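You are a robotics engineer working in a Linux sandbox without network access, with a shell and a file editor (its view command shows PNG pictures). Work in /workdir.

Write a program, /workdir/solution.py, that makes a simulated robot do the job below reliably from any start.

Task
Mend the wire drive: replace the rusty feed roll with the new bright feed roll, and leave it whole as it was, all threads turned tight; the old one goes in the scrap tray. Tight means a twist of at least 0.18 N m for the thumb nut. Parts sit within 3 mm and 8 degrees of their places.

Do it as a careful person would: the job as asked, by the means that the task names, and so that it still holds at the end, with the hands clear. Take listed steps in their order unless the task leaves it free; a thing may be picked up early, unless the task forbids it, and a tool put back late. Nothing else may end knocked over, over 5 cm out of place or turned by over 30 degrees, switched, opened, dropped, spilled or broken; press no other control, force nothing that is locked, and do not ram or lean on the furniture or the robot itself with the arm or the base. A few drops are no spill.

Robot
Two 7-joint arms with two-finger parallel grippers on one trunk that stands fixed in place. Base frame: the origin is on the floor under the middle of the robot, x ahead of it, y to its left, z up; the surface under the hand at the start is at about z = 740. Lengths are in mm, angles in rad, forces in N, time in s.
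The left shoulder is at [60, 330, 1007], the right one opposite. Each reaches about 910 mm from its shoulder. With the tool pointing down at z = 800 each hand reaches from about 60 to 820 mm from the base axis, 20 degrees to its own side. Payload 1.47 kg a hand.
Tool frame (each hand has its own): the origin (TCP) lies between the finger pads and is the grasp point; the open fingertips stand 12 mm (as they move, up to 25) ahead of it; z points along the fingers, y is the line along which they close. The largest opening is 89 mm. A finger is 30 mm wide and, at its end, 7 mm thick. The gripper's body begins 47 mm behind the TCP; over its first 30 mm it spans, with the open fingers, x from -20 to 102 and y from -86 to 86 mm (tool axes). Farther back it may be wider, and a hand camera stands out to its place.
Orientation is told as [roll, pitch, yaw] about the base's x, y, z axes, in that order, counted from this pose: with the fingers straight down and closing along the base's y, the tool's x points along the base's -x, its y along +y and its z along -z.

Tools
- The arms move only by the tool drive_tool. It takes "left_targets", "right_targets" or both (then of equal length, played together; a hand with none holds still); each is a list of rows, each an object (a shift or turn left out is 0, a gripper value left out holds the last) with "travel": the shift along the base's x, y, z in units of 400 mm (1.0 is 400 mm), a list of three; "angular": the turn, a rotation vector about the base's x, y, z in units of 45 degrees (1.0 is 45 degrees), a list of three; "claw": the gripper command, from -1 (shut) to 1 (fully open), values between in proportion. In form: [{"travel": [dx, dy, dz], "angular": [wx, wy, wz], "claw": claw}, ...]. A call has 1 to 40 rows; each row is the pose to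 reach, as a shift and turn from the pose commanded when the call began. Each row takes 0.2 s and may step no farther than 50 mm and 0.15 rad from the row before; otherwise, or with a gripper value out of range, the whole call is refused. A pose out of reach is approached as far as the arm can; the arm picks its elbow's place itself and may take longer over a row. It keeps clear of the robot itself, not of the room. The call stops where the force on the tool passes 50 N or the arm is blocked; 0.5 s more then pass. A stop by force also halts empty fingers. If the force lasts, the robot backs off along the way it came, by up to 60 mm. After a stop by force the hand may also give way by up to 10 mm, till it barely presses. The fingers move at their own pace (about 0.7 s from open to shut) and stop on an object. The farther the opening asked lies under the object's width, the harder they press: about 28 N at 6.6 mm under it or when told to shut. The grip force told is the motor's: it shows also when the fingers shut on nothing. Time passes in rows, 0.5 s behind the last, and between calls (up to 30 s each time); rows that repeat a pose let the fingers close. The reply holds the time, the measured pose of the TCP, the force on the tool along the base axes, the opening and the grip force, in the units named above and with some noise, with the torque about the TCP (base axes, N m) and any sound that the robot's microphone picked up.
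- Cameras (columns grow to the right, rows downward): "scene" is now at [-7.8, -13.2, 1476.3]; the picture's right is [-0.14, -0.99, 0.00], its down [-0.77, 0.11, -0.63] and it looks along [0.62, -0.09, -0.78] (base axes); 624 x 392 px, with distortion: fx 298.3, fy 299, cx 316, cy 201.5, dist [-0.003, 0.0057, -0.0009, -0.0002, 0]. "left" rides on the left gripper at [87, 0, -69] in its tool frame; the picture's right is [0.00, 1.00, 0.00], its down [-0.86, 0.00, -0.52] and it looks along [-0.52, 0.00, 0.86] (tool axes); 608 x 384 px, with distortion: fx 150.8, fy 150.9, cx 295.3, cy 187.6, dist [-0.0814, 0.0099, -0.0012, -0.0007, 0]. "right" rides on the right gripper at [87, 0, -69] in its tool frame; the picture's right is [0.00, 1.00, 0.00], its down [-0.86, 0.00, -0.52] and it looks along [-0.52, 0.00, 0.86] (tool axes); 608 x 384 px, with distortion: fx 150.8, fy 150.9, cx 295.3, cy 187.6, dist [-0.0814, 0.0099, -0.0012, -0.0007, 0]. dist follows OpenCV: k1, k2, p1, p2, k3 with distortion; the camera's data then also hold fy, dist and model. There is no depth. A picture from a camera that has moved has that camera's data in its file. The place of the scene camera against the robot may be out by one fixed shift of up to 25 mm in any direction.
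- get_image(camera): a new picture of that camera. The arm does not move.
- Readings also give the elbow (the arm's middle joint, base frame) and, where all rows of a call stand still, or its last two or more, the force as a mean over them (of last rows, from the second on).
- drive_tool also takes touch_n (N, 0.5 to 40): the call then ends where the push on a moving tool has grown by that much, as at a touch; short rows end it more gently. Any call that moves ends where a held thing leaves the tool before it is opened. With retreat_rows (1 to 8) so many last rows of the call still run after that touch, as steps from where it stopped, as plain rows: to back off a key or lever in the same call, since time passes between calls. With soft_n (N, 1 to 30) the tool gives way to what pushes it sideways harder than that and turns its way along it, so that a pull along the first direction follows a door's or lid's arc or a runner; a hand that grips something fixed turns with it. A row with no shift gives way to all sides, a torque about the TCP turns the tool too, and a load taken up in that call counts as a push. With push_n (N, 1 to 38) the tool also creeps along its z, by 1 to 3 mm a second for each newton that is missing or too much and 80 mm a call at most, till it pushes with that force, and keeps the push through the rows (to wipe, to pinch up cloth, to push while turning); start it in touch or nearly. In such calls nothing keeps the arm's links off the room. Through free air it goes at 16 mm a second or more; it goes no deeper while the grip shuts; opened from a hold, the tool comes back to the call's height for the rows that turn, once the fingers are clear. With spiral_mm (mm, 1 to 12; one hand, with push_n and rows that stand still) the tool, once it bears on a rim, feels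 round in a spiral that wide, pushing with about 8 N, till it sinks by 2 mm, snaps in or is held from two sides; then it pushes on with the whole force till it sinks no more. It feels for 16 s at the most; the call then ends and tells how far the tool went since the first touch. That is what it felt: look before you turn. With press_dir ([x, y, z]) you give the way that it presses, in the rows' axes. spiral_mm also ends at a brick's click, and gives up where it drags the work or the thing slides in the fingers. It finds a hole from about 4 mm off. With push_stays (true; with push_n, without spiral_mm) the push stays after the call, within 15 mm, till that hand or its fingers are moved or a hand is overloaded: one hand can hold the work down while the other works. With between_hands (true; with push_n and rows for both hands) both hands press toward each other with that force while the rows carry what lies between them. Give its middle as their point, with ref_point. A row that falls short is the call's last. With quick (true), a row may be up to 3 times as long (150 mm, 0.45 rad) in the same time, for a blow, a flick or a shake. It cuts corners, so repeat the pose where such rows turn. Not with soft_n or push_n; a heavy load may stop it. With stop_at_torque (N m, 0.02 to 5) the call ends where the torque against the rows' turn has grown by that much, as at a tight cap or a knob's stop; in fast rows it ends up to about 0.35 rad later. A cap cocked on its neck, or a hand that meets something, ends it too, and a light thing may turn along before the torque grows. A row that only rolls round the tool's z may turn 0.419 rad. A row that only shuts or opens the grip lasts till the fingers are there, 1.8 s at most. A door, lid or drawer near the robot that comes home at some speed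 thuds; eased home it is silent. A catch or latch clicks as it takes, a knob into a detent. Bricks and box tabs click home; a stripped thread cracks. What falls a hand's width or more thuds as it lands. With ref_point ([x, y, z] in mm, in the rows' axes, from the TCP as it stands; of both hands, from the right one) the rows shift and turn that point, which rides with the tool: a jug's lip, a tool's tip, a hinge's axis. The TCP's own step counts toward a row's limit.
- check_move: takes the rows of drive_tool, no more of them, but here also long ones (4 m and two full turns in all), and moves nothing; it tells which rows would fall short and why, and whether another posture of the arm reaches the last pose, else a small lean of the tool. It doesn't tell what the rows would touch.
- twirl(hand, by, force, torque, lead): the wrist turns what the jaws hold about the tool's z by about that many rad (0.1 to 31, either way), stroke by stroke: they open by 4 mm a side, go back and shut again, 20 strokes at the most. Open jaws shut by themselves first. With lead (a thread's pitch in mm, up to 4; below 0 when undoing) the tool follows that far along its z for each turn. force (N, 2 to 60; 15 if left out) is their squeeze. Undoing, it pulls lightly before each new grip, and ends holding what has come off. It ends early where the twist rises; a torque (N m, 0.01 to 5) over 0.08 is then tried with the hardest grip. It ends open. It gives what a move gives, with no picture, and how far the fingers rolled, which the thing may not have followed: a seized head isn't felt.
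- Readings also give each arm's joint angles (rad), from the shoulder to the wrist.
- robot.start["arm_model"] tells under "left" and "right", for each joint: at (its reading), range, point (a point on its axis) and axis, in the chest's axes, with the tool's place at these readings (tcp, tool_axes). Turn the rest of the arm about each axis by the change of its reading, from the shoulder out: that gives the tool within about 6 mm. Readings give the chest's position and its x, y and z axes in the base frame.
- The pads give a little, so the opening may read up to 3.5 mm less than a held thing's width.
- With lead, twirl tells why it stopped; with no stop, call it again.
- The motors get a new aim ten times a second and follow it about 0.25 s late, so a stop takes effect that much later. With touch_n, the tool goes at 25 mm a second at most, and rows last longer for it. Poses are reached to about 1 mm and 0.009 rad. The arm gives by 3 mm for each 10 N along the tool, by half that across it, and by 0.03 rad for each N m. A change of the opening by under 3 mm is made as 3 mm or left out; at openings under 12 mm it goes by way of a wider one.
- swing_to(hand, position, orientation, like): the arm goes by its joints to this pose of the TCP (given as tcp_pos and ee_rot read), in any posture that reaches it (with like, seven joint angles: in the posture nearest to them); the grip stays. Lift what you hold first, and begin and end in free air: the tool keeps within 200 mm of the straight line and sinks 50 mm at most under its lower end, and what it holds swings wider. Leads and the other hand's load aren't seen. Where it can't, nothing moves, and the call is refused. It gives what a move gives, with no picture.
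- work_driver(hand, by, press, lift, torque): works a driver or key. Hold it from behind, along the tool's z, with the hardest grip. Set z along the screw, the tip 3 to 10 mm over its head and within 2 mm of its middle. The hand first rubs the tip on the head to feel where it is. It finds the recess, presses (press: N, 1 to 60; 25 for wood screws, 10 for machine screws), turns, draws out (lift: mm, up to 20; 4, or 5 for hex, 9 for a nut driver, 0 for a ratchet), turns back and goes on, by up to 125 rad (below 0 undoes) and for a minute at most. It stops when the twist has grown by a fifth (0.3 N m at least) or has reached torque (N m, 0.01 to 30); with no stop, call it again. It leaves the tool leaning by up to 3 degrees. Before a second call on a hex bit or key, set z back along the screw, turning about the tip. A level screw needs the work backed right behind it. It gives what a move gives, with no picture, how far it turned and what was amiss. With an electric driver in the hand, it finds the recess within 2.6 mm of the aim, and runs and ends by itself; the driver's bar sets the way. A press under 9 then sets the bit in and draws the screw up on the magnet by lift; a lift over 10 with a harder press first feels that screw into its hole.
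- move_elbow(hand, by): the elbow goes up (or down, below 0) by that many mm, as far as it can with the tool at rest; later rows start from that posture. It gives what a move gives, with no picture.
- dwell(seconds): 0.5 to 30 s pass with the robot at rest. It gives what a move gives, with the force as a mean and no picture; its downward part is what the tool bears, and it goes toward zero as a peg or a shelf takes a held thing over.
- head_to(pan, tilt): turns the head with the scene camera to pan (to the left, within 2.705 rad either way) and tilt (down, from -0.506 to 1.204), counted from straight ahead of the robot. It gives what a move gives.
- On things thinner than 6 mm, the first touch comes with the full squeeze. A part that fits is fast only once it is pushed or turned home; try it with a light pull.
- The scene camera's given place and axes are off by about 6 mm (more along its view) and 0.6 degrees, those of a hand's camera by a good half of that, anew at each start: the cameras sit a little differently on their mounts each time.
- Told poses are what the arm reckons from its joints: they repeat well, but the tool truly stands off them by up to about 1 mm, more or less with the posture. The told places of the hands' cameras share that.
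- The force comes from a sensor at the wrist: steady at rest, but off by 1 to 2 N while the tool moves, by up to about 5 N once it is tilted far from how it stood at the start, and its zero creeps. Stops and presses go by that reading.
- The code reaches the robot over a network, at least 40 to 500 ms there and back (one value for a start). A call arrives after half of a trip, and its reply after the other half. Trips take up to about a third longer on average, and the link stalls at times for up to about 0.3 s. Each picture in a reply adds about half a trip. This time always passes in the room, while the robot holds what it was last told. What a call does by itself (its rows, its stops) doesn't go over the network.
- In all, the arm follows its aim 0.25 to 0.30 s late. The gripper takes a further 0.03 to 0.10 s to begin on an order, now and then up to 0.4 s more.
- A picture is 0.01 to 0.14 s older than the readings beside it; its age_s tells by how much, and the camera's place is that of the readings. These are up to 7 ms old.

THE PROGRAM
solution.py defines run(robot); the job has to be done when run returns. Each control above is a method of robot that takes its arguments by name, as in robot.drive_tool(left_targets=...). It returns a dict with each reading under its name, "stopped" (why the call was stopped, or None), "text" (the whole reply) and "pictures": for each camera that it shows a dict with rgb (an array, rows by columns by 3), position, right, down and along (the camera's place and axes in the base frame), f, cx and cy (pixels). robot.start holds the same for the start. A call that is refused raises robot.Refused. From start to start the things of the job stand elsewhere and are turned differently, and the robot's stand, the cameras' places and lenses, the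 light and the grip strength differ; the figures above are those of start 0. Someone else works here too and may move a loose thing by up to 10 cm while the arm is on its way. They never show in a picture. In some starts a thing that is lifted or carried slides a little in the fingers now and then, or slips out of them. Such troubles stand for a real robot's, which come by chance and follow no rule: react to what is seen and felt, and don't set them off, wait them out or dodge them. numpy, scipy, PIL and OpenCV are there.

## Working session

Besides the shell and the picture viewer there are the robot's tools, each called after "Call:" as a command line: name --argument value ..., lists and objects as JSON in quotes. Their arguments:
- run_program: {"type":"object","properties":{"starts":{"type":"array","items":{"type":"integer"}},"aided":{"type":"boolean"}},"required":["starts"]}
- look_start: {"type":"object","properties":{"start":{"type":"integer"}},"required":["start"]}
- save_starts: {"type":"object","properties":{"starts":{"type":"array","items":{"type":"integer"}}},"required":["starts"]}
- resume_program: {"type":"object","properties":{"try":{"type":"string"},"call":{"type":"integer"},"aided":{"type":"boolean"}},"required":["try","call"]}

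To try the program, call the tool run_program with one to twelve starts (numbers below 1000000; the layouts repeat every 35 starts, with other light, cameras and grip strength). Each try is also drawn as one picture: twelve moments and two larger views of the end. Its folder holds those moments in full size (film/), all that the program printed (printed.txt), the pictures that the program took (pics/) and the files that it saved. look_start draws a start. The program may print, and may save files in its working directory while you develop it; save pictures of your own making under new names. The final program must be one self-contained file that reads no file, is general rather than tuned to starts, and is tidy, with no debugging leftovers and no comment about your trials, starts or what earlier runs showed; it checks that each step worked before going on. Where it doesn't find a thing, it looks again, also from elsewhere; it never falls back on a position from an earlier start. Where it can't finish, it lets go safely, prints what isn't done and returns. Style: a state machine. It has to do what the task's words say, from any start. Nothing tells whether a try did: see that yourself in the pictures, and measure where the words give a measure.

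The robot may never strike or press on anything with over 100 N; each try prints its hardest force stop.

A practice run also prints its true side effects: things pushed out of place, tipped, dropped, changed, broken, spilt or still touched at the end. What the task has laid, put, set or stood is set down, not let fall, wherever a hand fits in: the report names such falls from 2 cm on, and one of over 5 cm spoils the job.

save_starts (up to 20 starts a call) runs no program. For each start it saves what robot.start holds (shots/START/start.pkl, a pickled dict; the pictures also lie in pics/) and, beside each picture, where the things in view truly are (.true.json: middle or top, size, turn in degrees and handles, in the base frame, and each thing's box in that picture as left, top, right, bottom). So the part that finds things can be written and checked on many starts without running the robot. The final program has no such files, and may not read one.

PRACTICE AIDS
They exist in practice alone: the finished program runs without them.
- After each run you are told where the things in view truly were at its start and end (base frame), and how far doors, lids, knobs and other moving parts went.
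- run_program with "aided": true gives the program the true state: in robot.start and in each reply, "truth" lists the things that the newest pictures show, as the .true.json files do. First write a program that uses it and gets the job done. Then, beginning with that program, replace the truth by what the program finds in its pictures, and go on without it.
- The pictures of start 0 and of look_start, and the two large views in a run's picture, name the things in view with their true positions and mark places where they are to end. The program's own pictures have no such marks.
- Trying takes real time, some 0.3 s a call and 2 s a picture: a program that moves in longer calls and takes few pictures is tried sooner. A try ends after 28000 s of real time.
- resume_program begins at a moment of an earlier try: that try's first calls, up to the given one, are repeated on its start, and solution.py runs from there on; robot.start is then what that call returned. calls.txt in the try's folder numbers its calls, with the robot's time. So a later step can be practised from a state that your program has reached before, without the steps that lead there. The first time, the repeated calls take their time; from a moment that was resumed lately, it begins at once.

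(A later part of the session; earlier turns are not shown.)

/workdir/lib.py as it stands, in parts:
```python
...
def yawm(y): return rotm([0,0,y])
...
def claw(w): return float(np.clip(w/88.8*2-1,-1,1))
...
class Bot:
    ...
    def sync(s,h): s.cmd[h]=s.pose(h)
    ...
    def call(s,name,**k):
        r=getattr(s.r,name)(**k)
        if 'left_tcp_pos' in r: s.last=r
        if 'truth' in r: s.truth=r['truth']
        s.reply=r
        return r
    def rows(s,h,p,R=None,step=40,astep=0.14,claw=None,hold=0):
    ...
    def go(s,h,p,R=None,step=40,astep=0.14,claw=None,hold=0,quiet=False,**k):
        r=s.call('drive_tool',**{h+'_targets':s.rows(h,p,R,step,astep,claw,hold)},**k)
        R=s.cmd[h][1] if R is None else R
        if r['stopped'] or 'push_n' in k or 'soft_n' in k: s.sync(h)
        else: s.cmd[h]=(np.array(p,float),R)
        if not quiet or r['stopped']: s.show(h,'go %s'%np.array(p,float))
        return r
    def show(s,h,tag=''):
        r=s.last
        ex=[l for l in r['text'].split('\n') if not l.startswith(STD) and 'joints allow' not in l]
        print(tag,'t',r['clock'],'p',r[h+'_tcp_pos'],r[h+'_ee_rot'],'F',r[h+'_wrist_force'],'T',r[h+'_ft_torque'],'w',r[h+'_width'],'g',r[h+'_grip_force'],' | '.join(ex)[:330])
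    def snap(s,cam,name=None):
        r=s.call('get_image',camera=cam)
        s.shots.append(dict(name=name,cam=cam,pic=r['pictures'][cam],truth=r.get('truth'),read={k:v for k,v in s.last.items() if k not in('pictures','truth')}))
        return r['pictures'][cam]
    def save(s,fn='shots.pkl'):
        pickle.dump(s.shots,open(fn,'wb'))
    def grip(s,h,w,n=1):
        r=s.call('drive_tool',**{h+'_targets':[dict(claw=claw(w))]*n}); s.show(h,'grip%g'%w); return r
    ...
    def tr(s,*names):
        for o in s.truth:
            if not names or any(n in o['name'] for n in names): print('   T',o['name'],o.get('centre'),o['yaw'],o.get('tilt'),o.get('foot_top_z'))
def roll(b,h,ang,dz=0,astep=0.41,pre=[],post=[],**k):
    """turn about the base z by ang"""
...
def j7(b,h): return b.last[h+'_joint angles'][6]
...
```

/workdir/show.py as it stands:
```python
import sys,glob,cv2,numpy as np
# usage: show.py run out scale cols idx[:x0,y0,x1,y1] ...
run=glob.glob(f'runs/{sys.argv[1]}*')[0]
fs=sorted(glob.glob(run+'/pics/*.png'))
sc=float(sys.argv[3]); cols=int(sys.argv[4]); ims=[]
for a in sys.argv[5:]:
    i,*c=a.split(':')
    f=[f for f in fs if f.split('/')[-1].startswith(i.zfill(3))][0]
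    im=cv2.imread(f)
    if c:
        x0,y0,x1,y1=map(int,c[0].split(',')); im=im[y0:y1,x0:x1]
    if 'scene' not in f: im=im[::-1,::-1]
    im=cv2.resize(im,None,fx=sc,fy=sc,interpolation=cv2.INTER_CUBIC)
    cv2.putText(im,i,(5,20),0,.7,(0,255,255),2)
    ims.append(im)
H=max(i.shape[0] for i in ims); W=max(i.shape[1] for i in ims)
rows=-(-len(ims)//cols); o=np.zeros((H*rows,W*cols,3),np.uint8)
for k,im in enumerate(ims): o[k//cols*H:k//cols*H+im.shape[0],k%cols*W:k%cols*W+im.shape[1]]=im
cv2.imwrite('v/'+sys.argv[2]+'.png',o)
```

Call:
run_program --starts '[0]' --aided true

```text
start 0: the program ran to its end; ended at 264 s after 138 calls; force stops 0; side effects: wd roll1 is still touched; picture: runs/009_start0/film.png
truly, at the start (base frame, mm): bright feed roll middle [618.0, 83.0, 817.0], turned -90.0 degrees; bright feed roll middle [487.0, 140.0, 747.0], turned -28.0 degrees; axle bridge middle [618.0, 50.0, 841.0], turned -90.0 degrees; thumb nut middle [618.0, 83.0, 853.0], turned -90.0 degrees; thumb nut middle [618.0, 17.0, 853.0], turned -90.0 degrees; finger guard middle [610.0, 50.0, 865.0], turned -90.0 degrees; rusty feed roll middle [618.0, 17.0, 817.0], turned -90.0 degrees; scrap top [588.0, -210.0, 744.0], turned -90.0 degrees; scrap tray middle [588.0, -210.0, 755.0], turned -90.0 degrees
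truly, at the end (base frame, mm): bright feed roll middle [618.0, 83.0, 817.0], turned -90.0 degrees; brass spacer middle [618.0, 83.0, 830.0], turned -90.0 degrees; bright feed roll middle [618.0, 18.0, 880.0], turned -28.0 degrees; brass spacer middle [500.0, 230.0, 746.0], turned -90.0 degrees; axle bridge middle [640.0, 300.0, 744.0], turned -90.0 degrees; thumb nut middle [500.0, 300.0, 747.0], turned 13.0 degrees; thumb nut middle [560.0, 300.0, 747.0], turned 39.0 degrees; finger guard middle [400.0, 300.0, 765.0], turned -90.0 degrees; rusty feed roll middle [450.0, 0.0, 747.0], turned -90.0 degrees; scrap top [588.0, -210.0, 744.0], turned -90.0 degrees; leaflet middle [853.0, -32.0, 873.0], turned -94.0 degrees; scrap tray middle [588.0, -210.0, 755.0], turned -90.0 degrees
72] F [-0.5, 0.0, 0.6] T [-0.01, -0.07, 0.0] w 39.9 g 0.1 
go [618.  17. 900.] t 225.1 p [618.5, 18.0, 899.7] [0.002, 0.002, 1.573] F [-0.1, -0.1, 0.4] T [0.01, 0.0, 0.0] w 52.1 g 0.0 
go [618.  17. 837.] t 229.2 p [617.8, 16.8, 836.7] [0.002, 0.002, 1.573] F [-0.1, 0.0, 0.5] T [-0.01, 0.0, 0.01] w 52.1 g 0.1 
grip0 t 230.2 p [617.9, 16.9, 836.6] [0.002, 0.002, 1.573] F [0.1, 0.3, 0.3] T [-0.06, -0.01, 0.01] w 37.0 g 28.1 
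go [618.  17. 900.] t 234.2 p [617.9, 17.5, 900.1] [0.002, 0.002, 1.573] F [-0.5, 0.7, -0.5] T [-0.11, -0.06, 0.01] w 37.0 g 28.2 
   T rusty feed roll [618.0, 17.0, 881.0] -90.0 0 [874.0, 888.0]
go [618.  17. 920.] t 235.2 p [617.4, 17.4, 919.6] [0.002, 0.0, 1.573] F [-0.3, 0.3, -0.8] T [-0.05, -0.04, 0.01] w 37.0 g 27.5 
go [450.   0. 759.] t 240.6 p [449.7, -0.1, 766.1] [-0.002, -0.002, 1.572] F [-0.1, -0.4, 0.5] T [-0.01, -0.04, 0.01] w 37.0 g 27.7 stopped in row 8 (left hand): the force on the tool changed by as much as was asked; the commanded pose now lies on the row's line, as far along as the tool got
grip55 t 241.6 p [449.7, -0.1, 766.1] [-0.004, -0.002, 1.572] F [-0.2, 0.0, 0.8] T [-0.01, -0.02, 0.01] w 55.1 g 0.0 
go [618.  17. 900.] t 245.7 p [617.5, 16.7, 899.9] [0.0, 0.0, 1.571] F [-0.8, -0.4, 0.3] T [0.03, -0.1, 0.0] w 88.8 g 0.1 
go [618.  17. 900.] t 248.9 p [617.6, 17.1, 899.9] [-0.004, 0.002, 0.0] F [-0.4, 0.6, 0.4] T [-0.1, -0.05, 0.01] w 88.8 g 0.0 
go [580.  17. 850.] t 250.7 p [580.2, 17.0, 849.8] [0.0, -0.602, 0.0] F [-0.8, -0.1, 0.9] T [-0.02, 0.02, 0.02] w 88.8 g 0.1 
go [487. 140. 920.] t 252.6 p [486.6, 140.3, 920.3] [0.0, 0.0, -0.002] F [-0.7, 0.4, 0.1] T [-0.06, -0.08, 0.0] w 88.8 g 0.0 
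go [487. 140. 800.] t 255.7 p [487.0, 140.5, 799.7] [0.0, -0.005, 1.571] F [0.1, 0.3, 0.3] T [-0.05, 0.04, 0.02] w 54.8 g 0.1 
go [487. 140. 767.] t 257.8 p [486.9, 139.8, 766.7] [0.0, -0.003, 1.567] F [-0.6, 0.2, 0.2] T [-0.05, -0.09, 0.01] w 54.8 g 0.1 
grip0 t 259.6 p [486.7, 139.7, 766.7] [-0.002, -0.003, 1.567] F [-0.5, 0.3, 0.5] T [-0.03, -0.06, 0.02] w 37.0 g 27.8 
go [487. 140. 920.] t 261.2 p [486.2, 139.9, 919.6] [0.004, -0.002, 1.569] F [-0.9, 0.1, -0.8] T [-0.03, -0.13, 0.0] w 37.0 g 27.5 
go [618.  17. 900.] t 263.6 p [617.8, 17.6, 899.8] [0.002, -0.002, 1.569] F [-0.7, 0.4, -0.8] T [-0.07, -0.09, 0.01] w 37.0 g 27.7 
   T bright feed roll [618.0, 83.0, 817.0] -90.0 0 [810.0, 824.0]
   T bright feed roll [618.0, 18.0, 880.0] -28.0 0 [873.0, 887.0]
   T rusty feed roll [450.0, 0.0, 747.0] -90.0 0 [740.0, 754.0]
```

```bash
cd /workdir; d=$(ls -d runs/* | tail -1); echo $d; cat $d/printed.txt | cut -c1-170 | sed -n '8,16p;26,42p;56,100p'; tail -3 $d/calls.txt; ls $d/pics | grep png | tr '\n' ' '
```

```text
runs/009_start0
go [618.  83. 874.] t 23.7 p [618.2, 82.0, 873.7] [0.001, 0.0, -0.438] F [0.0, 0.2, 0.0] T [-0.04, 0.02, 0.0] w 39.9 g 0.0 
grip0 t 25.1 p [618.3, 82.5, 873.7] [0.001, 0.0, -0.438] F [0.1, 1.0, 0.5] T [-0.07, -0.01, 0.01] w 27.1 g 28.0 
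roll 0.03 j7 -2.67 t 26.4 p [618.3, 82.5, 873.7] [0.002, 0.0, -0.412] F [0.9, 0.9, 0.5] T [-0.27, 0.06, 0.01] w 27.1 g 27.7 
roll 0.03 j7 -2.64 t 27.6 p [618.1, 82.7, 873.6] [0.002, 0.0, -0.379] F [-0.7, -0.5, -0.1] T [0.21, -0.08, -0.06] w 27.1 g 28.0 
roll 0.03 j7 -2.62 t 28.9 p [618.1, 82.7, 873.6] [0.002, 0.0, -0.353] F [-0.4, 0.0, 0.4] T [0.06, -0.04, -0.03] w 27.1 g 27.8 
roll 0.03 j7 -2.58 t 30.2 p [618.1, 82.7, 873.6] [0.004, 0.0, -0.318] F [-0.8, -0.1, 0.4] T [0.06, -0.11, -0.04] w 27.1 g 27.6 
roll 0.03 j7 -2.56 t 31.4 p [618.1, 82.7, 873.6] [0.004, 0.0, -0.291] F [-0.2, -0.1, 0.4] T [0.04, -0.04, -0.05] w 27.1 g 27.3 
roll 0.03 j7 -2.53 t 32.7 p [618.1, 82.7, 873.6] [0.003, 0.0, -0.264] F [-0.1, 0.2, 0.0] T [-0.03, -0.02, -0.04] w 27.1 g 27.2 
roll 5.30 j7 2.67 t 35.9 p [617.9, 82.4, 874.9] [0.001, -0.002, -1.236] F [-1.3, 1.1, -0.2] T [-0.04, 0.0, 0.0] w 27.1 g 28.0 
roll 5.50 j7 2.68 t 75.2 p [617.9, 82.9, 880.9] [0.0, -0.002, -1.241] F [0.4, 1.2, 0.9] T [-0.05, 0.0, -0.03] w 26.7 g 27.7 
go [618.    83.   883.57] t 76.5 p [618.0, 82.9, 881.0] [-0.002, -0.003, -1.243] F [1.8, -0.7, -6.5] T [-0.11, -0.01, -0.03] w 26.7 g 27.8 
roll -5.50 j7 -2.60 t 81.2 p [618.4, 82.7, 880.7] [-0.004, 0.002, -0.463] F [-0.3, 0.3, 0.1] T [-0.06, -0.02, 0.01] w 37.6 g 0.0 
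roll 5.50 j7 2.68 t 85.1 p [618.3, 82.4, 881.7] [0.0, 0.003, -1.243] F [-0.2, 0.1, 0.5] T [-0.06, 0.0, 0.0] w 27.1 g 28.2 
go [618.    83.   884.67] t 86.4 p [618.1, 82.3, 884.9] [-0.002, 0.003, -1.243] F [-0.4, 0.2, 0.2] T [-0.04, -0.05, 0.0] w 27.1 g 27.3 
go [618.  83. 920.] t 88.6 p [618.2, 82.3, 920.0] [-0.002, 0.003, -1.243] F [-0.3, -0.1, 0.1] T [0.0, -0.03, -0.01] w 27.1 g 28.1 
   T thumb nut [618.0, 84.0, 899.0] -44.0 0 [891.0, 906.0]
   T thumb nut [618.0, 17.0, 853.0] -90.0 0 [845.0, 860.0]
roll -5.06 j7 -2.18 t 92.0 p [617.7, 82.6, 920.2] [-0.002, 0.0, -0.021] F [-0.3, 0.1, -0.2] T [-0.02, -0.03, -0.01] w 26.4 g 27.5 
go [500. 300. 761.] t 97.8 p [500.5, 299.6, 768.8] [-0.004, -0.001, -0.002] F [-0.4, -0.2, 0.3] T [0.0, -0.04, 0.0] w 26.4 g 27.2 stopped in row 8 (left hand): the force 
grip45 t 98.8 p [500.5, 299.6, 768.8] [-0.004, -0.001, -0.002] F [-0.3, 0.1, -0.1] T [-0.03, -0.02, 0.0] w 44.9 g 0.0 
roll -0.66 j7 -2.79 t 106.1 p [617.6, 17.6, 920.2] [-0.004, 0.0, -0.667] F [-0.5, 0.2, 0.4] T [-0.04, -0.06, -0.01] w 39.6 g 0.0 
go [618.  17. 874.] t 108.6 p [617.5, 16.9, 874.1] [-0.004, 0.0, -0.667] F [-0.4, 0.2, 0.2] T [-0.03, -0.04, -0.01] w 39.6 g 0.0 
roll 5.50 j7 2.58 t 112.8 p [617.8, 17.1, 875.0] [-0.002, 0.0, -1.447] F [0.0, 0.0, 0.3] T [-0.03, -0.05, -0.04] w 26.7 g 27.6 
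roll -5.50 j7 -2.76 t 116.6 p [617.1, 16.8, 874.5] [0.004, 0.002, -0.667] F [0.0, 0.0, 0.7] T [-0.02, 0.0, 0.0] w 38.0 g 0.0 
roll 5.50 j7 2.59 t 120.4 p [617.9, 16.5, 876.5] [0.002, -0.002, -1.445] F [0.4, 0.0, 0.4] T [-0.07, -0.02, 0.02] w 27.1 g 28.4 
roll -5.50 j7 -2.76 t 124.3 p [618.1, 16.0, 875.6] [0.0, 0.002, -0.668] F [0.0, 0.0, 0.3] T [-0.01, 0.01, 0.0] w 38.0 g 0.0 
   T thumb nut [618.0, 17.0, 898.0] -44.0 0 [891.0, 906.0]
roll -4.84 j7 -2.12 t 169.8 p [617.1, 16.5, 920.2] [0.002, 0.002, 0.005] F [-0.2, 0.3, 0.1] T [-0.06, -0.02, 0.0] w 26.7 g 27.4 
go [560. 300. 761.] t 175.7 p [559.8, 300.0, 769.3] [0.002, 0.002, -0.003] F [0.1, -0.2, 0.6] T [-0.02, 0.02, 0.0] w 26.7 g 27.7 stopped in row 7 (left hand): the force o
grip45 t 176.7 p [559.7, 300.0, 769.2] [0.002, 0.002, -0.003] F [-0.1, 0.0, 0.1] T [-0.02, 0.0, 0.0] w 44.9 g 0.1 
go [618.  50. 920.] t 181.2 p [618.1, 50.6, 919.1] [0.001, 0.002, 0.009] F [-0.1, 0.5, 0.6] T [-0.07, -0.01, 0.01] w 88.8 g 0.0 
go [618.  50. 900.] t 184.4 p [618.0, 50.3, 900.1] [0.004, -0.004, 1.572] F [-0.4, 0.3, 0.3] T [-0.05, -0.06, 0.01] w 40.3 g 0.1 
go [618.  50. 860.] t 186.8 p [617.7, 50.1, 860.1] [0.004, -0.004, 1.571] F [-0.2, 0.3, 0.6] T [-0.05, -0.03, 0.0] w 40.3 g 0.0 
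grip0 t 187.8 p [617.6, 50.2, 859.8] [0.004, -0.004, 1.571] F [-0.3, 0.5, 0.5] T [-0.08, -0.04, 0.0] w 24.1 g 27.8 
go [618.  50. 900.] t 190.6 p [617.2, 49.4, 899.9] [0.004, -0.004, 1.571] F [-0.5, 0.4, -0.1] T [-0.07, -0.08, 0.01] w 24.1 g 27.6 
   T axle bridge [617.0, 50.0, 881.0] -90.0 0 [877.0, 886.0]
go [618.  50. 920.] t 191.6 p [617.8, 50.5, 919.9] [0.004, -0.004, 1.571] F [-0.1, 0.4, 0.0] T [-0.06, 0.0, 0.01] w 24.1 g 27.1 
go [640. 300. 757.] t 198.8 p [640.1, 300.2, 765.2] [0.002, 0.0, 1.572] F [-0.3, 0.2, 0.8] T [-0.01, -0.02, 0.0] w 24.1 g 27.4 stopped in row 7 (left hand): the force on 
grip42 t 199.8 p [640.1, 300.2, 765.2] [0.002, 0.0, 1.572] F [-0.3, 0.3, 0.4] T [-0.05, -0.03, 0.0] w 41.6 g 0.0 
go [618.  17. 900.] t 204.7 p [617.4, 16.7, 899.2] [0.004, 0.0, 1.572] F [-0.1, -0.3, 0.2] T [0.02, 0.0, 0.01] w 35.6 g 0.1 
go [618.  17. 851.] t 207.4 p [617.7, 16.9, 850.5] [0.004, 0.0, 1.572] F [-0.5, 0.1, 0.5] T [-0.02, -0.06, 0.01] w 35.6 g 0.0 
grip0 t 208.7 p [617.7, 16.8, 850.7] [0.002, 0.002, 1.572] F [-0.5, 0.0, 0.6] T [-0.01, -0.06, 0.01] w 20.1 g 28.2 
go [618.  17. 900.] t 212.1 p [618.1, 17.3, 900.4] [0.002, 0.002, 1.572] F [-0.6, 0.5, 0.1] T [-0.09, -0.07, 0.0] w 20.1 g 27.6 
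   T brass spacer [618.0, 18.0, 880.0] -90.0 0 [874.0, 886.0]
go [618.  17. 920.] t 213.0 p [617.9, 16.9, 919.5] [0.004, 0.0, 1.572] F [-0.1, 0.1, 0.5] T [-0.02, -0.01, 0.01] w 20.1 g 27.8 
go [500. 230. 759.] t 218.7 p [500.3, 229.5, 766.1] [0.002, 0.002, 1.572] F [-0.3, 0.2, 0.9] T [-0.04, -0.07, 0.0] w 20.1 g 28.2 stopped in row 8 (left hand): the force o
grip40 t 219.7 p [500.3, 230.3, 766.1] [0.002, 0.002, 1.572] F [-0.5, 0.0, 0.6] T [-0.01, -0.07, 0.0] w 39.9 g 0.1 
go [618.  17. 900.] t 225.1 p [618.5, 18.0, 899.7] [0.002, 0.002, 1.573] F [-0.1, -0.1, 0.4] T [0.01, 0.0, 0.0] w 52.1 g 0.0 
go [618.  17. 837.] t 229.2 p [617.8, 16.8, 836.7] [0.002, 0.002, 1.573] F [-0.1, 0.0, 0.5] T [-0.01, 0.0, 0.01] w 52.1 g 0.1 
grip0 t 230.2 p [617.9, 16.9, 836.6] [0.002, 0.002, 1.573] F [0.1, 0.3, 0.3] T [-0.06, -0.01, 0.01] w 37.0 g 28.1 
go [618.  17. 900.] t 234.2 p [617.9, 17.5, 900.1] [0.002, 0.002, 1.573] F [-0.5, 0.7, -0.5] T [-0.11, -0.06, 0.01] w 37.0 g 28.2 
   T rusty feed roll [618.0, 17.0, 881.0] -90.0 0 [874.0, 888.0]
go [618.  17. 920.] t 235.2 p [617.4, 17.4, 919.6] [0.002, 0.0, 1.573] F [-0.3, 0.3, -0.8] T [-0.05, -0.04, 0.01] w 37.0 g 27.5 
go [450.   0. 759.] t 240.6 p [449.7, -0.1, 766.1] [-0.002, -0.002, 1.572] F [-0.1, -0.4, 0.5] T [-0.01, -0.04, 0.01] w 37.0 g 27.7 stopped in row 8 (left hand): the forc
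grip55 t 241.6 p [449.7, -0.1, 766.1] [-0.004, -0.002, 1.572] F [-0.2, 0.0, 0.8] T [-0.01, -0.02, 0.01] w 55.1 g 0.0 
go [618.  17. 900.] t 245.7 p [617.5, 16.7, 899.9] [0.0, 0.0, 1.571] F [-0.8, -0.4, 0.3] T [0.03, -0.1, 0.0] w 88.8 g 0.1 
go [618.  17. 900.] t 248.9 p [617.6, 17.1, 899.9] [-0.004, 0.002, 0.0] F [-0.4, 0.6, 0.4] T [-0.1, -0.05, 0.01] w 88.8 g 0.0 
go [580.  17. 850.] t 250.7 p [580.2, 17.0, 849.8] [0.0, -0.602, 0.0] F [-0.8, -0.1, 0.9] T [-0.02, 0.02, 0.02] w 88.8 g 0.1 
go [487. 140. 920.] t 252.6 p [486.6, 140.3, 920.3] [0.0, 0.0, -0.002] F [-0.7, 0.4, 0.1] T [-0.06, -0.08, 0.0] w 88.8 g 0.0 
go [487. 140. 800.] t 255.7 p [487.0, 140.5, 799.7] [0.0, -0.005, 1.571] F [0.1, 0.3, 0.3] T [-0.05, 0.04, 0.02] w 54.8 g 0.1 
go [487. 140. 767.] t 257.8 p [486.9, 139.8, 766.7] [0.0, -0.003, 1.567] F [-0.6, 0.2, 0.2] T [-0.05, -0.09, 0.01] w 54.8 g 0.1 
grip0 t 259.6 p [486.7, 139.7, 766.7] [-0.002, -0.003, 1.567] F [-0.5, 0.3, 0.5] T [-0.03, -0.06, 0.02] w 37.0 g 27.8 
go [487. 140. 920.] t 261.2 p [486.2, 139.9, 919.6] [0.004, -0.002, 1.569] F [-0.9, 0.1, -0.8] T [-0.03, -0.13, 0.0] w 37.0 g 27.5 
go [618.  17. 900.] t 263.6 p [617.8, 17.6, 899.8] [0.002, -0.002, 1.569] F [-0.7, 0.4, -0.8] T [-0.07, -0.09, 0.01] w 37.0 g 27.7 
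   T bright feed roll [618.0, 83.0, 817.0] -90.0 0 [810.0, 824.0]
   T bright feed roll [618.0, 18.0, 880.0] -28.0 0 [873.0, 887.0]
   T rusty feed roll [450.0, 0.0, 747.0] -90.0 0 [740.0, 754.0]
136 261.2 s drive_tool
137 263.6 s drive_tool
138 263.7 s get_image
000_left.png 000_right.png 000_scene.png 012_left.png 052_left.png 061_left.png 091_left.png 099_left.png 102_left.png 105_left.png 108_left.png 110_left.png 118_left.png 122_left.png 125_left.png 127_left.png 135_left.png 139_left.png 142_left.png 144_left.png 152_left.png 155_left.png 157_left.png 160_left.png 163_left.png 166_left.png 169_left.png 
```

```bash
cd /workdir; c=215,120,375,280; python3 show.py 009 a 2.6 4 52:$c 61:$c 102:$c 105:$c 108:$c 110:$c 118:$c 122:$c 127:$c 135:$c 144:$c 155:$c 157:$c 160:$c 163:$c 169:$c
```

```text
(no output)
```

View /workdir/v/a.png

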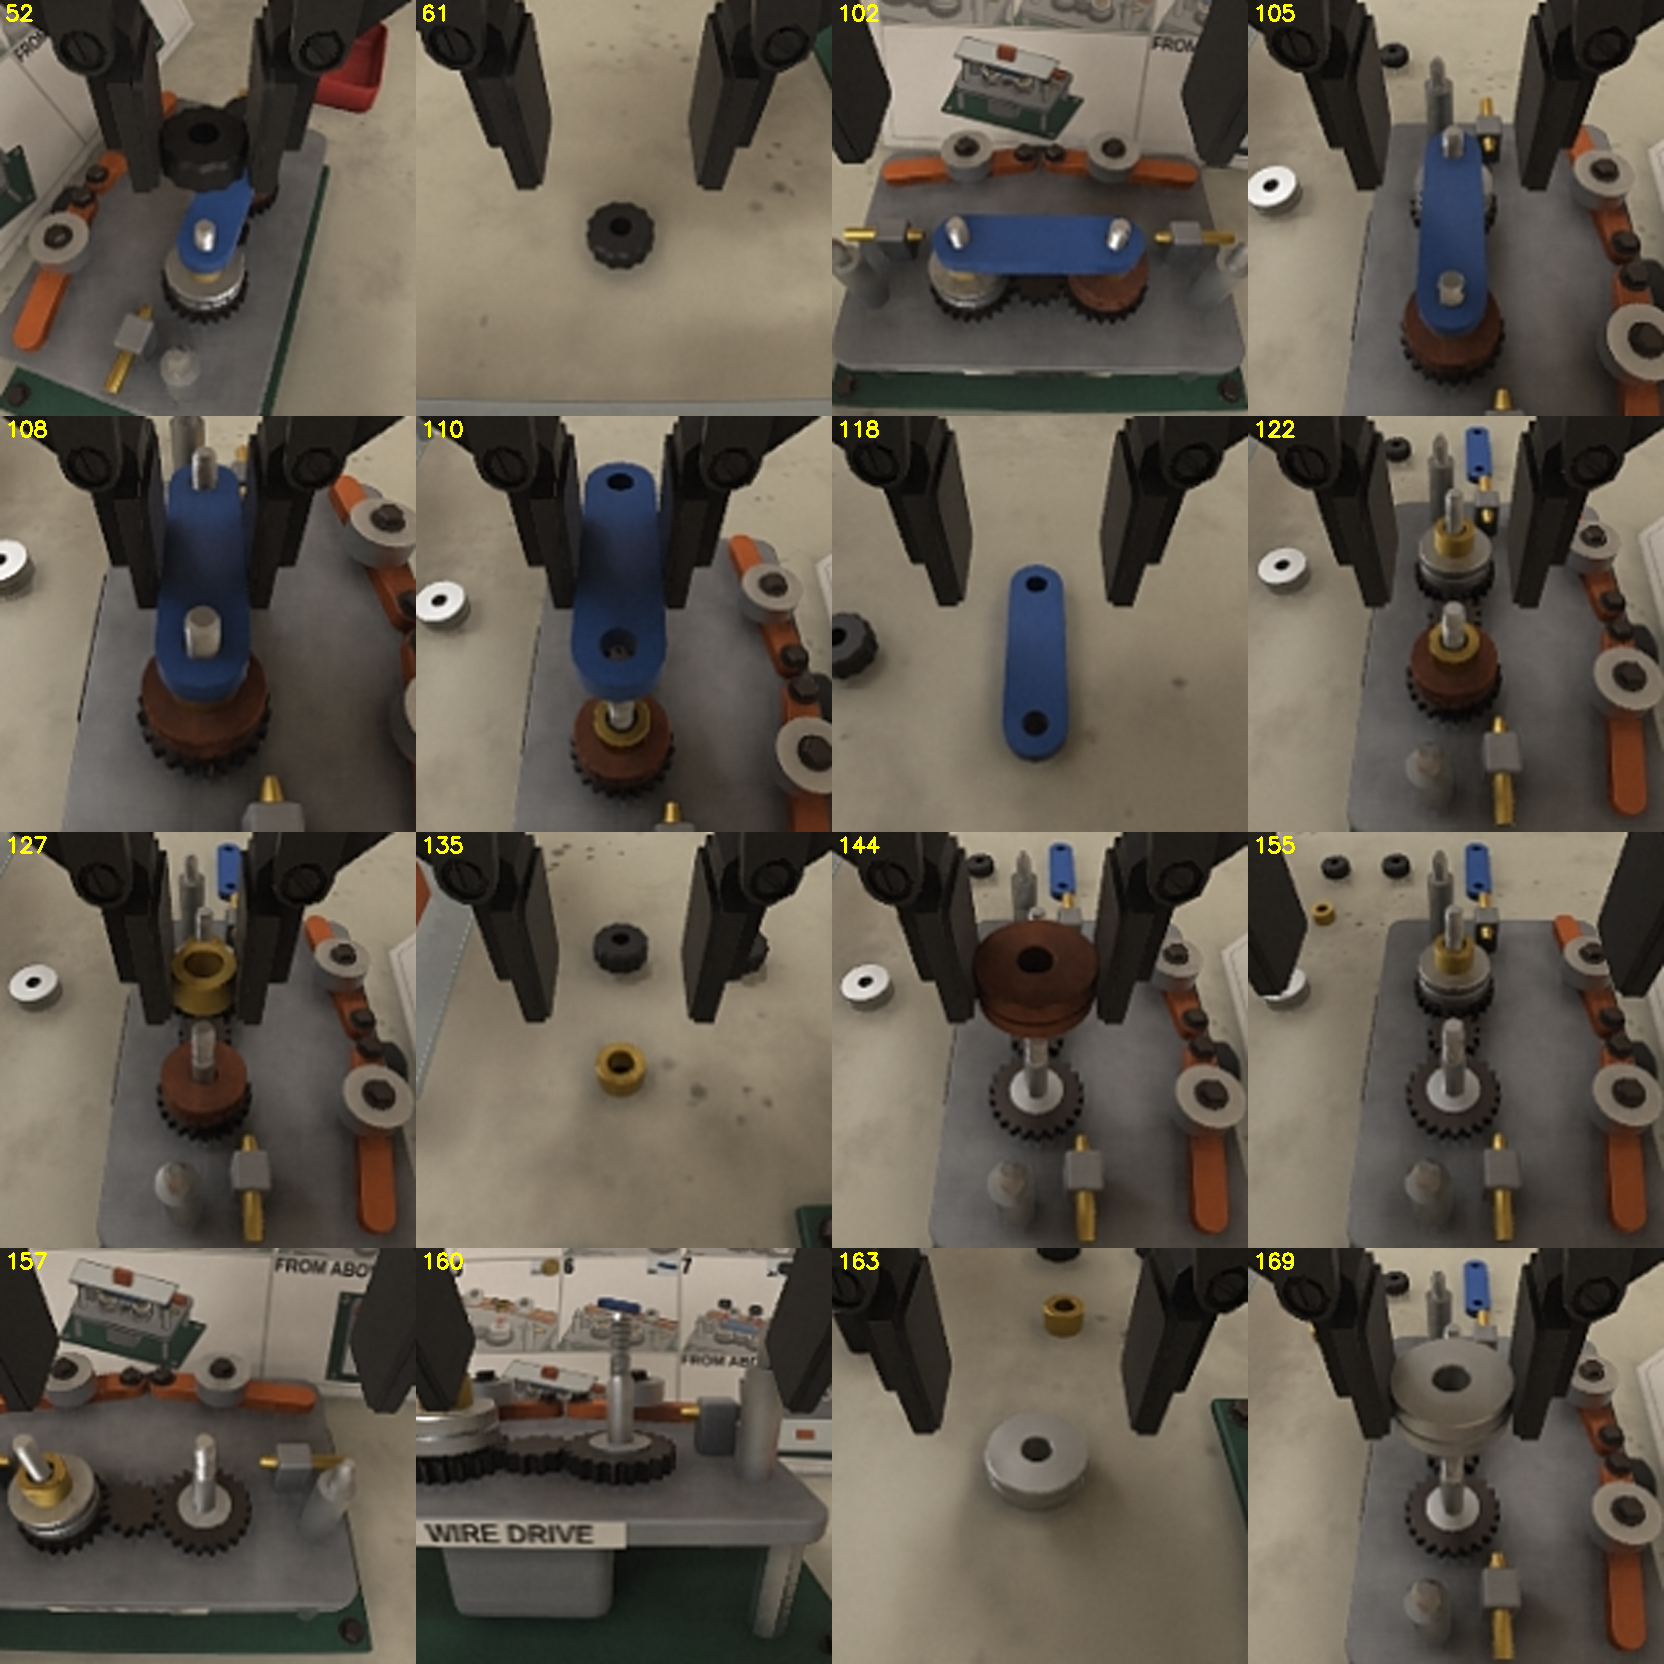

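```bash
cd /workdir; cat >> lib.py <<'EOF'
def probe(b,h,x,y,ztop,zend,offs,R=None,**k):
    for dx,dy in offs:
        b.go(h,[x+dx,y+dy,ztop+5],R,quiet=True)
        b.go(h,[x+dx,y+dy,zend],step=3,touch_n=5,quiet=True) if 0 else None
        r=b.call('drive_tool',**{h+'_targets':b.rows(h,[x+dx,y+dy,zend],step=3)},touch_n=5)
        if r['stopped']: b.sync(h)
        else: b.cmd[h]=(np.array([x+dx,y+dy,zend],float),b.cmd[h][1])
        print('probe',dx,dy,r[h+'_tcp_pos'],r[h+'_wrist_force'],bool(r['stopped']),r[h+'_width'],[l for l in r['text'].split('\n') if 'heard' in l])
        b.go(h,[*b.cmd[h][0][:2],ztop+5],step=10,quiet=True)
def pick(b,h,xy,z,w,R):
    b.go(h,[*xy,920],R,claw=claw(w),quiet=True)
    b.go(h,[*xy,z+15],quiet=True)
    b.go(h,[*xy,z],touch_n=5,quiet=True)
    b.grip(h,0)
    b.go(h,[*xy,920],quiet=True)
EOF
cat > solution.py <<'EOF'
import sys; sys.path.insert(0,'/workdir')
from lib import *
def run(robot):
    b=Bot(robot)
    h='left'
    D=yawm(0); Q=yawm(np.pi/2)
    probe(b,h,618,17,885,845,[(0,0),(1,0),(2,0),(3,0),(4,0),(0,1),(0,2),(0,3),(0,-2),(0,-3)],Q)
    b.go(h,[618,17,890],Q); b.snap(h); b.tr('bright')
    b.go(h,[621,19,890],Q)
    b.go(h,[621,19,870],step=3,touch_n=3)
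    b.go(h,b.cmd[h][0],hold=3,push_n=8,spiral_mm=5)
    b.snap(h); b.tr('bright')
    b.go(h,[*b.cmd[h][0][:2],832],step=3,touch_n=8); b.snap(h); b.tr('bright')
    b.grip(h,52); b.go(h,[618,17,920])
    pick(b,h,[500,230],766.5,40,Q)
    b.go(h,[618,17,920])
    probe(b,h,618,17,885,858,[(0,0),(2,0),(3,0),(4,0),(0,2),(0,3),(0,-3)],Q)
    b.go(h,[618,17,890],Q); b.go(h,[618,17,845],step=3,touch_n=8); b.snap(h); b.tr('spacer')
    b.grip(h,36); b.go(h,[618,17,920])
    pick(b,h,[640,300],765.5,42,Q)
    b.go(h,[618,50,920])
    probe(b,h,618,50,885,866,[(0,0),(1,0),(2,0),(3,0),(0,1),(0,2),(0,3),(0,-2)],Q)
    b.go(h,[618,50,890],Q); b.go(h,[618,50,855],step=3,touch_n=8); b.snap(h); b.tr('bridge')
    b.grip(h,40); b.go(h,[618,50,920])
    pick(b,h,[500,300],769,45,D)
    b.go(h,[618,83,920])
    roll(b,h,2.8-j7(b,h))
    b.snap(h); b.tr('nut')
    b.save()
EOF
```

```text
(no output)
```

Call:
resume_program --try "runs/009_start0" --call 137 --aided true

```text
start 0: the program ran to its end; ended at 433 s after 115 calls; force stops 0; side effects: wd nut0 is still touched; picture: runs/010_start0/film.png
truly, at the start (base frame, mm): bright feed roll middle [618.0, 83.0, 817.0], turned -90.0 degrees; bright feed roll middle [487.0, 140.0, 747.0], turned -28.0 degrees; axle bridge middle [618.0, 50.0, 841.0], turned -90.0 degrees; thumb nut middle [618.0, 83.0, 853.0], turned -90.0 degrees; thumb nut middle [618.0, 17.0, 853.0], turned -90.0 degrees; finger guard middle [610.0, 50.0, 865.0], turned -90.0 degrees; rusty feed roll middle [618.0, 17.0, 817.0], turned -90.0 degrees; scrap top [588.0, -210.0, 744.0], turned -90.0 degrees; scrap tray middle [588.0, -210.0, 755.0], turned -90.0 degrees
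truly, at the end (base frame, mm): bright feed roll middle [618.0, 83.0, 817.0], turned -90.0 degrees; brass spacer middle [618.0, 83.0, 830.0], turned -90.0 degrees; bright feed roll middle [618.0, 18.0, 817.0], turned -23.0 degrees; axle bridge middle [618.0, 50.0, 841.0], turned -90.0 degrees; thumb nut middle [618.0, 84.0, 899.0], turned -61.0 degrees; thumb nut middle [560.0, 300.0, 747.0], turned 39.0 degrees; finger guard middle [400.0, 300.0, 765.0], turned -90.0 degrees; rusty feed roll middle [450.0, 0.0, 747.0], turned -90.0 degrees; scrap top [588.0, -210.0, 744.0], turned -90.0 degrees; leaflet middle [853.0, -32.0, 873.0], turned -94.0 degrees; scrap tray middle [588.0, -210.0, 755.0], turned -90.0 degrees
 0.01] w 19.5 g 27.9 stopped in row 15 (left hand): the force on the tool changed by as much as was asked; the commanded pose now lies on the row's line, as far along as the tool got
   T brass spacer [618.0, 83.0, 830.0] -90.0 0 [824.0, 836.0]
   T brass spacer [618.0, 17.0, 831.0] -83.0 0 [824.0, 837.0]
grip36 t 371.5 p [618.1, 17.5, 850.6] [0.005, 0.003, 1.569] F [-0.3, 0.3, 0.3] T [-0.06, -0.03, 0.01] w 35.6 g 0.2 
go [618.  17. 920.] t 372.5 p [617.4, 16.9, 920.0] [0.005, 0.003, 1.569] F [-0.9, 0.3, 0.2] T [-0.05, -0.12, 0.01] w 35.6 g 0.1 
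grip0 t 379.2 p [639.9, 299.9, 765.5] [0.002, 0.0, 1.573] F [-0.7, 0.1, 0.3] T [-0.04, -0.1, 0.0] w 24.1 g 28.0 
go [618.  50. 920.] t 383.1 p [617.4, 49.3, 919.2] [-0.003, 0.0, 1.574] F [-0.5, 0.2, -0.4] T [-0.08, -0.05, 0.01] w 24.1 g 27.8 
probe 0 0 [617.5, 49.9, 866.1] [0.0, 0.1, 0.0] False 24.1 []
probe 1 0 [618.7, 49.1, 881.4] [-1.2, 0.1, 0.2] True 24.1 []
probe 2 0 [619.7, 50.1, 881.8] [-0.2, 0.1, 0.9] True 24.1 []
probe 3 0 [621.5, 50.2, 882.0] [-0.3, 0.1, 0.6] True 24.1 []
probe 0 1 [618.0, 50.7, 865.8] [-0.5, -0.2, -0.2] False 24.1 []
probe 0 2 [618.3, 51.9, 882.1] [-0.7, -0.1, 0.8] True 24.1 []
probe 0 3 [617.6, 52.7, 882.0] [-0.7, 0.2, 0.5] True 24.1 []
probe 0 -2 [618.1, 48.7, 881.2] [-1.0, 0.5, 0.8] True 24.1 []
go [618.  50. 890.] t 413.2 p [617.5, 49.9, 889.5] [0.005, -0.001, 1.575] F [-0.8, -0.3, -0.2] T [0.04, -0.1, -0.01] w 24.1 g 27.5 
go [618.  50. 855.] t 416.4 p [618.1, 49.5, 862.0] [0.0, 0.0, 1.574] F [-0.8, 0.3, 1.2] T [-0.03, -0.11, 0.01] w 24.1 g 28.2 stopped in row 12 (left hand): the force on the tool changed by as much as was asked; the commanded pose now lies on the row's line, as far along as the tool got
   T axle bridge [618.0, 50.0, 841.0] -90.0 0 [836.0, 846.0]
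grip40 t 417.6 p [618.1, 49.4, 861.9] [0.0, 0.0, 1.574] F [-0.4, 0.1, 0.3] T [-0.04, -0.05, 0.01] w 39.6 g 0.1 
go [618.  50. 920.] t 418.6 p [617.6, 50.8, 919.5] [0.004, 0.0, 1.571] F [-1.0, 0.2, 0.0] T [-0.03, -0.16, 0.0] w 39.6 g 0.0 
grip0 t 425.6 p [499.7, 300.5, 769.0] [0.007, 0.002, -0.003] F [-0.5, -0.1, 0.5] T [0.01, -0.07, 0.01] w 26.4 g 28.3 
go [618.  83. 920.] t 429.2 p [617.6, 83.2, 920.1] [0.007, 0.0, -0.003] F [-0.9, 0.0, -0.1] T [-0.03, -0.11, 0.02] w 26.4 g 27.8 
roll 4.97 j7 2.57 t 432.5 p [617.4, 82.9, 920.5] [0.003, 0.002, -1.314] F [-0.3, 0.1, 0.1] T [-0.03, -0.04, 0.0] w 26.4 g 27.8 
   T thumb nut [618.0, 84.0, 899.0] -61.0 1 [891.0, 907.0]
   T thumb nut [560.0, 300.0, 747.0] 39.0 0 [740.0, 755.0]
```

```bash
cd /workdir; d=$(ls -d runs/* | tail -1); echo $d; cat $d/printed.txt | cut -c1-400 | head -32; tail -3 $d/calls.txt; ls $d/pics | grep png | tr '\n' ' '
```

```text
runs/010_start0
probe 0 0 [618.0, 17.1, 860.3] [-0.6, 0.7, -0.9] True 37.0 []
probe 1 0 [618.7, 16.3, 862.1] [-0.3, 0.6, 0.1] True 37.0 []
probe 2 0 [620.0, 16.5, 882.6] [-0.9, 0.6, -0.1] True 37.0 []
probe 3 0 [621.8, 17.2, 883.4] [-0.7, 0.1, 0.8] True 37.0 []
probe 4 0 [621.3, 17.2, 883.4] [-0.7, 0.7, 0.5] True 37.0 []
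probe 0 1 [618.2, 17.9, 844.8] [-0.5, 0.1, -1.2] False 37.0 []
probe 0 2 [617.8, 18.0, 845.0] [0.2, -3.1, 0.3] False 37.0 []
probe 0 3 [618.2, 19.1, 862.5] [-0.8, -1.3, 0.5] True 37.0 []
probe 0 -2 [618.1, 16.9, 844.3] [-1.7, 2.4, -0.1] False 37.0 []
probe 0 -3 [618.4, 15.1, 883.2] [-0.5, 0.4, -0.4] True 37.0 []
go [618.  17. 890.] t 312.5 p [617.3, 16.5, 889.6] [0.0, -0.002, 1.569] F [-0.3, 0.3, -1.0] T [-0.04, -0.03, 0.01] w 37.0 g 27.5 
   T bright feed roll [618.0, 83.0, 817.0] -90.0 0 [810.0, 824.0]
   T bright feed roll [618.0, 16.0, 870.0] -23.0 0 [863.0, 877.0]
go [621.  19. 890.] t 313.4 p [620.4, 19.6, 889.1] [0.002, -0.002, 1.569] F [-0.5, 0.1, -0.9] T [-0.04, -0.08, 0.01] w 37.0 g 27.4 
go [621.  19. 870.] t 315.0 p [621.1, 19.0, 883.1] [0.002, 0.0, 1.569] F [-0.7, 0.3, 0.4] T [-0.06, -0.09, 0.01] w 37.0 g 27.1 stopped in row 5 (left hand): the force on the tool changed by as much as was asked; the commanded pose now lies on the row's line, as far along as the tool got
go [621.1  19.  883.1] t 322.2 p [618.1, 17.7, 837.4] [0.0, -0.002, 1.569] F [-0.6, 0.5, 1.1] T [-0.07, 0.0, 0.01] w 37.0 g 27.2 the left tool went since the first touch: [-3.2, -1.0, -46.0] | stopped in row 4 (left hand): it sank and bears again, or is held from two sides; the commanded pose is now the measured one
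   T bright feed roll [618.0, 83.0, 817.0] -90.0 0 [810.0, 824.0]
   T bright feed roll [618.0, 18.0, 818.0] -23.0 0 [810.0, 825.0]
go [618.1  17.7 832. ] t 323.7 p [618.2, 17.5, 837.4] [0.0, -0.002, 1.569] F [-0.5, 0.4, 0.9] T [-0.06, -0.03, 0.01] w 37.0 g 26.7 stopped in row 2 (left hand): the force on the tool changed by as much as was asked; the commanded pose now lies on the row's line, as far along as the tool got
   T bright feed roll [618.0, 83.0, 817.0] -90.0 0 [810.0, 824.0]
   T bright feed roll [618.0, 18.0, 818.0] -23.0 0 [810.0, 825.0]
grip52 t 324.9 p [618.2, 17.5, 837.4] [0.0, -0.002, 1.569] F [-0.4, 0.2, 0.1] T [-0.04, -0.04, 0.01] w 52.1 g 0.0 
go [618.  17. 920.] t 326.3 p [618.1, 16.9, 920.4] [0.0, 0.0, 1.569] F [-0.3, 0.2, -0.1] T [-0.05, -0.03, 0.0] w 52.1 g 0.1 
grip0 t 332.6 p [499.8, 230.6, 766.6] [0.0, -0.002, 1.569] F [-0.3, -0.2, 0.1] T [0.02, -0.04, 0.01] w 20.1 g 27.7 
go [618.  17. 920.] t 336.4 p [617.4, 17.1, 919.1] [-0.002, 0.002, 1.567] F [-0.7, -0.1, 0.1] T [-0.01, -0.08, 0.0] w 20.1 g 27.5 
probe 0 0 [618.1, 17.4, 857.5] [-0.7, 0.1, 0.0] False 20.1 []
probe 2 0 [619.6, 17.5, 882.3] [-1.3, 0.7, 0.2] True 20.1 []
probe 3 0 [621.4, 16.9, 882.9] [-0.7, 0.0, 0.8] True 20.1 []
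probe 4 0 [622.4, 17.0, 882.9] [-0.6, 0.3, 0.8] True 20.1 []
probe 0 2 [617.5, 18.3, 858.7] [0.2, -2.1, 0.9] False 20.1 []
probe 0 3 [617.9, 19.4, 861.9] [-0.5, 0.4, 1.1] True 20.1 []
probe 0 -3 [617.9, 14.4, 882.8] [-0.1, -0.3, 0.9] True 19.5 []
250 429.2 s drive_tool
251 432.5 s drive_tool
252 432.6 s get_image
205_left.png 209_left.png 211_left.png 246_left.png 283_left.png 294_left.png 
```

```bash
cd /workdir; cat > solution.py <<'EOF'
import sys; sys.path.insert(0,'/workdir')
from lib import *
def screw(b,h):
    for i in range(10):
        k=dict(push_n=4) if i==0 else {}
        r=roll(b,h,-5.4,0 if i==0 else -5.4/6.283*1.25,pre=[-1],stop_at_torque=0.15,astep=0.41 if i<5 else 0.2,**k)
        if r['stopped']: break
        if i==0:
            b.go(h,b.cmd[h][0]+[0,0,3],hold=2); b.go(h,b.cmd[h][0]-[0,0,3])
        roll(b,h,5.4,pre=[claw(38)])
    b.call('dwell',seconds=0.5); b.show(h,'dwell')
def run(robot):
    b=Bot(robot)
    h='left'
    D=yawm(0); Q=yawm(np.pi/2)
    probe(b,h,618,83,886,870,[(0,0),(1,0),(2,0),(3,0),(0,-1),(0,-2),(0,1),(0,2)])
    b.go(h,[621,85,890])
    b.go(h,[621,85,870],step=3,touch_n=3)
    b.go(h,b.cmd[h][0],hold=3,push_n=6,spiral_mm=5)
    b.snap(h); b.tr('nut')
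    screw(b,h)
    b.snap(h); b.tr('nut')
    for k in range(8):
        r=roll(b,h,-0.03,post=[-1,-1])
        if abs(r['left_ft_torque'][2])>0.3: break
    b.grip(h,40)
    b.snap(h); b.tr('nut')
    b.save()
EOF
```

```text
(no output)
```

Call:
resume_program --try "runs/010_start0" --call 251 --aided true

```text
start 0: the program ran to its end; ended at 547 s after 57 calls; force stops 0; side effects: none; picture: runs/011_start0/film.png
truly, at the start (base frame, mm): bright feed roll middle [618.0, 83.0, 817.0], turned -90.0 degrees; bright feed roll middle [487.0, 140.0, 747.0], turned -28.0 degrees; axle bridge middle [618.0, 50.0, 841.0], turned -90.0 degrees; thumb nut middle [618.0, 83.0, 853.0], turned -90.0 degrees; thumb nut middle [618.0, 17.0, 853.0], turned -90.0 degrees; finger guard middle [610.0, 50.0, 865.0], turned -90.0 degrees; rusty feed roll middle [618.0, 17.0, 817.0], turned -90.0 degrees; scrap top [588.0, -210.0, 744.0], turned -90.0 degrees; scrap tray middle [588.0, -210.0, 755.0], turned -90.0 degrees
truly, at the end (base frame, mm): bright feed roll middle [618.0, 83.0, 817.0], turned -90.0 degrees; brass spacer middle [618.0, 83.0, 830.0], turned -90.0 degrees; bright feed roll middle [618.0, 17.0, 817.0], turned -29.0 degrees; axle bridge middle [618.0, 51.0, 841.0], turned -91.0 degrees; thumb nut middle [618.0, 83.0, 853.0], turned -91.0 degrees; thumb nut middle [560.0, 300.0, 747.0], turned 39.0 degrees; finger guard middle [400.0, 300.0, 765.0], turned -90.0 degrees; rusty feed roll middle [450.0, 0.0, 747.0], turned -90.0 degrees; scrap top [588.0, -210.0, 744.0], turned -90.0 degrees; leaflet middle [853.0, -32.0, 873.0], turned -94.0 degrees; scrap tray middle [588.0, -210.0, 755.0], turned -90.0 degrees
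58 t 508.2 p [617.3, 83.3, 874.9] [-0.005, -0.005, -0.45] F [-0.9, -1.2, 0.5] T [-0.06, -0.1, 0.05] w 27.1 g 27.6 
roll 5.40 j7 2.62 t 512.0 p [617.4, 82.9, 875.1] [-0.005, -0.002, -1.332] F [-0.5, 0.2, 0.5] T [-0.07, -0.09, 0.0] w 38.0 g 0.0 
roll -5.40 j7 -2.58 t 518.5 p [617.4, 83.2, 874.0] [-0.004, -0.004, -0.451] F [-0.9, -0.9, 0.1] T [-0.09, -0.1, 0.0] w 27.1 g 27.6 
roll 5.40 j7 2.62 t 522.3 p [617.2, 82.4, 873.5] [-0.007, -0.002, -1.337] F [-0.8, 0.1, 0.2] T [-0.05, -0.12, 0.0] w 38.3 g 0.0 
roll -5.40 j7 -2.58 t 529.0 p [617.8, 83.0, 873.1] [-0.005, 0.0, -0.452] F [-1.0, -0.5, 0.8] T [0.03, -0.09, 0.02] w 26.7 g 27.8 
roll 5.40 j7 2.62 t 532.8 p [617.5, 84.0, 872.6] [-0.007, -0.003, -1.33] F [-1.0, -0.1, 0.2] T [-0.01, -0.14, 0.02] w 37.6 g 0.1 
roll -5.40 j7 2.36 t 534.4 p [617.9, 84.3, 872.6] [-0.005, -0.002, -1.618] F [0.3, 0.7, 0.3] T [-0.05, -0.09, -0.18] w 26.4 g 27.8 stopped in row 4 (left hand): the torque grew by the amount asked; the commanded pose is now the measured one
dwell t 535.5 p [617.9, 84.3, 872.6] [-0.005, -0.002, -1.612] F [-1.1, 1.3, 1.2] T [-0.11, 0.15, -0.02] w 26.4 g 28.5 
   T thumb nut [618.0, 83.0, 853.0] -79.0 0 [845.0, 860.0]
   T thumb nut [560.0, 300.0, 747.0] 39.0 0 [740.0, 755.0]
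roll -0.03 j7 2.34 t 536.9 p [618.0, 84.3, 872.6] [-0.005, -0.002, -1.635] F [-2.3, 1.3, 1.6] T [-0.09, -0.08, 0.14] w 26.4 g 28.0 
roll -0.03 j7 2.31 t 538.1 p [618.0, 84.3, 872.6] [-0.004, -0.002, -1.669] F [0.3, 0.0, 0.2] T [-0.07, 0.13, 0.19] w 26.4 g 27.5 
roll -0.03 j7 2.28 t 539.4 p [618.0, 84.3, 872.6] [-0.004, -0.002, -1.7] F [0.4, -0.6, 0.3] T [-0.11, -0.09, 0.24] w 26.4 g 28.0 
roll -0.03 j7 2.26 t 540.6 p [618.0, 84.3, 872.6] [-0.003, 0.0, -1.726] F [-1.3, 1.1, 1.6] T [-0.03, 0.08, 0.19] w 26.4 g 27.8 
roll -0.03 j7 2.23 t 541.8 p [618.0, 84.3, 872.6] [-0.001, 0.0, -1.756] F [-2.6, 1.6, 1.9] T [-0.13, -0.12, 0.19] w 26.4 g 27.8 
roll -0.03 j7 2.20 t 543.1 p [618.0, 84.0, 872.5] [-0.002, 0.0, -1.787] F [0.4, -0.4, 0.5] T [-0.1, 0.04, 0.23] w 26.4 g 27.8 
roll -0.03 j7 2.18 t 544.3 p [618.0, 84.1, 872.5] [0.0, 0.0, -1.817] F [0.5, 0.0, 0.3] T [-0.04, 0.12, 0.26] w 26.4 g 27.7 
roll -0.03 j7 2.15 t 545.6 p [618.0, 84.1, 872.5] [0.0, 0.0, -1.847] F [-1.0, 0.3, 0.2] T [0.01, -0.07, 0.17] w 26.4 g 28.1 
grip40 t 546.6 p [618.0, 84.1, 872.5] [0.0, 0.0, -1.855] F [-0.9, 0.3, -0.1] T [-0.08, -0.13, 0.01] w 39.6 g 0.1 
   T thumb nut [618.0, 83.0, 853.0] -91.0 0 [845.0, 860.0]
   T thumb nut [560.0, 300.0, 747.0] 39.0 0 [740.0, 755.0]
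```

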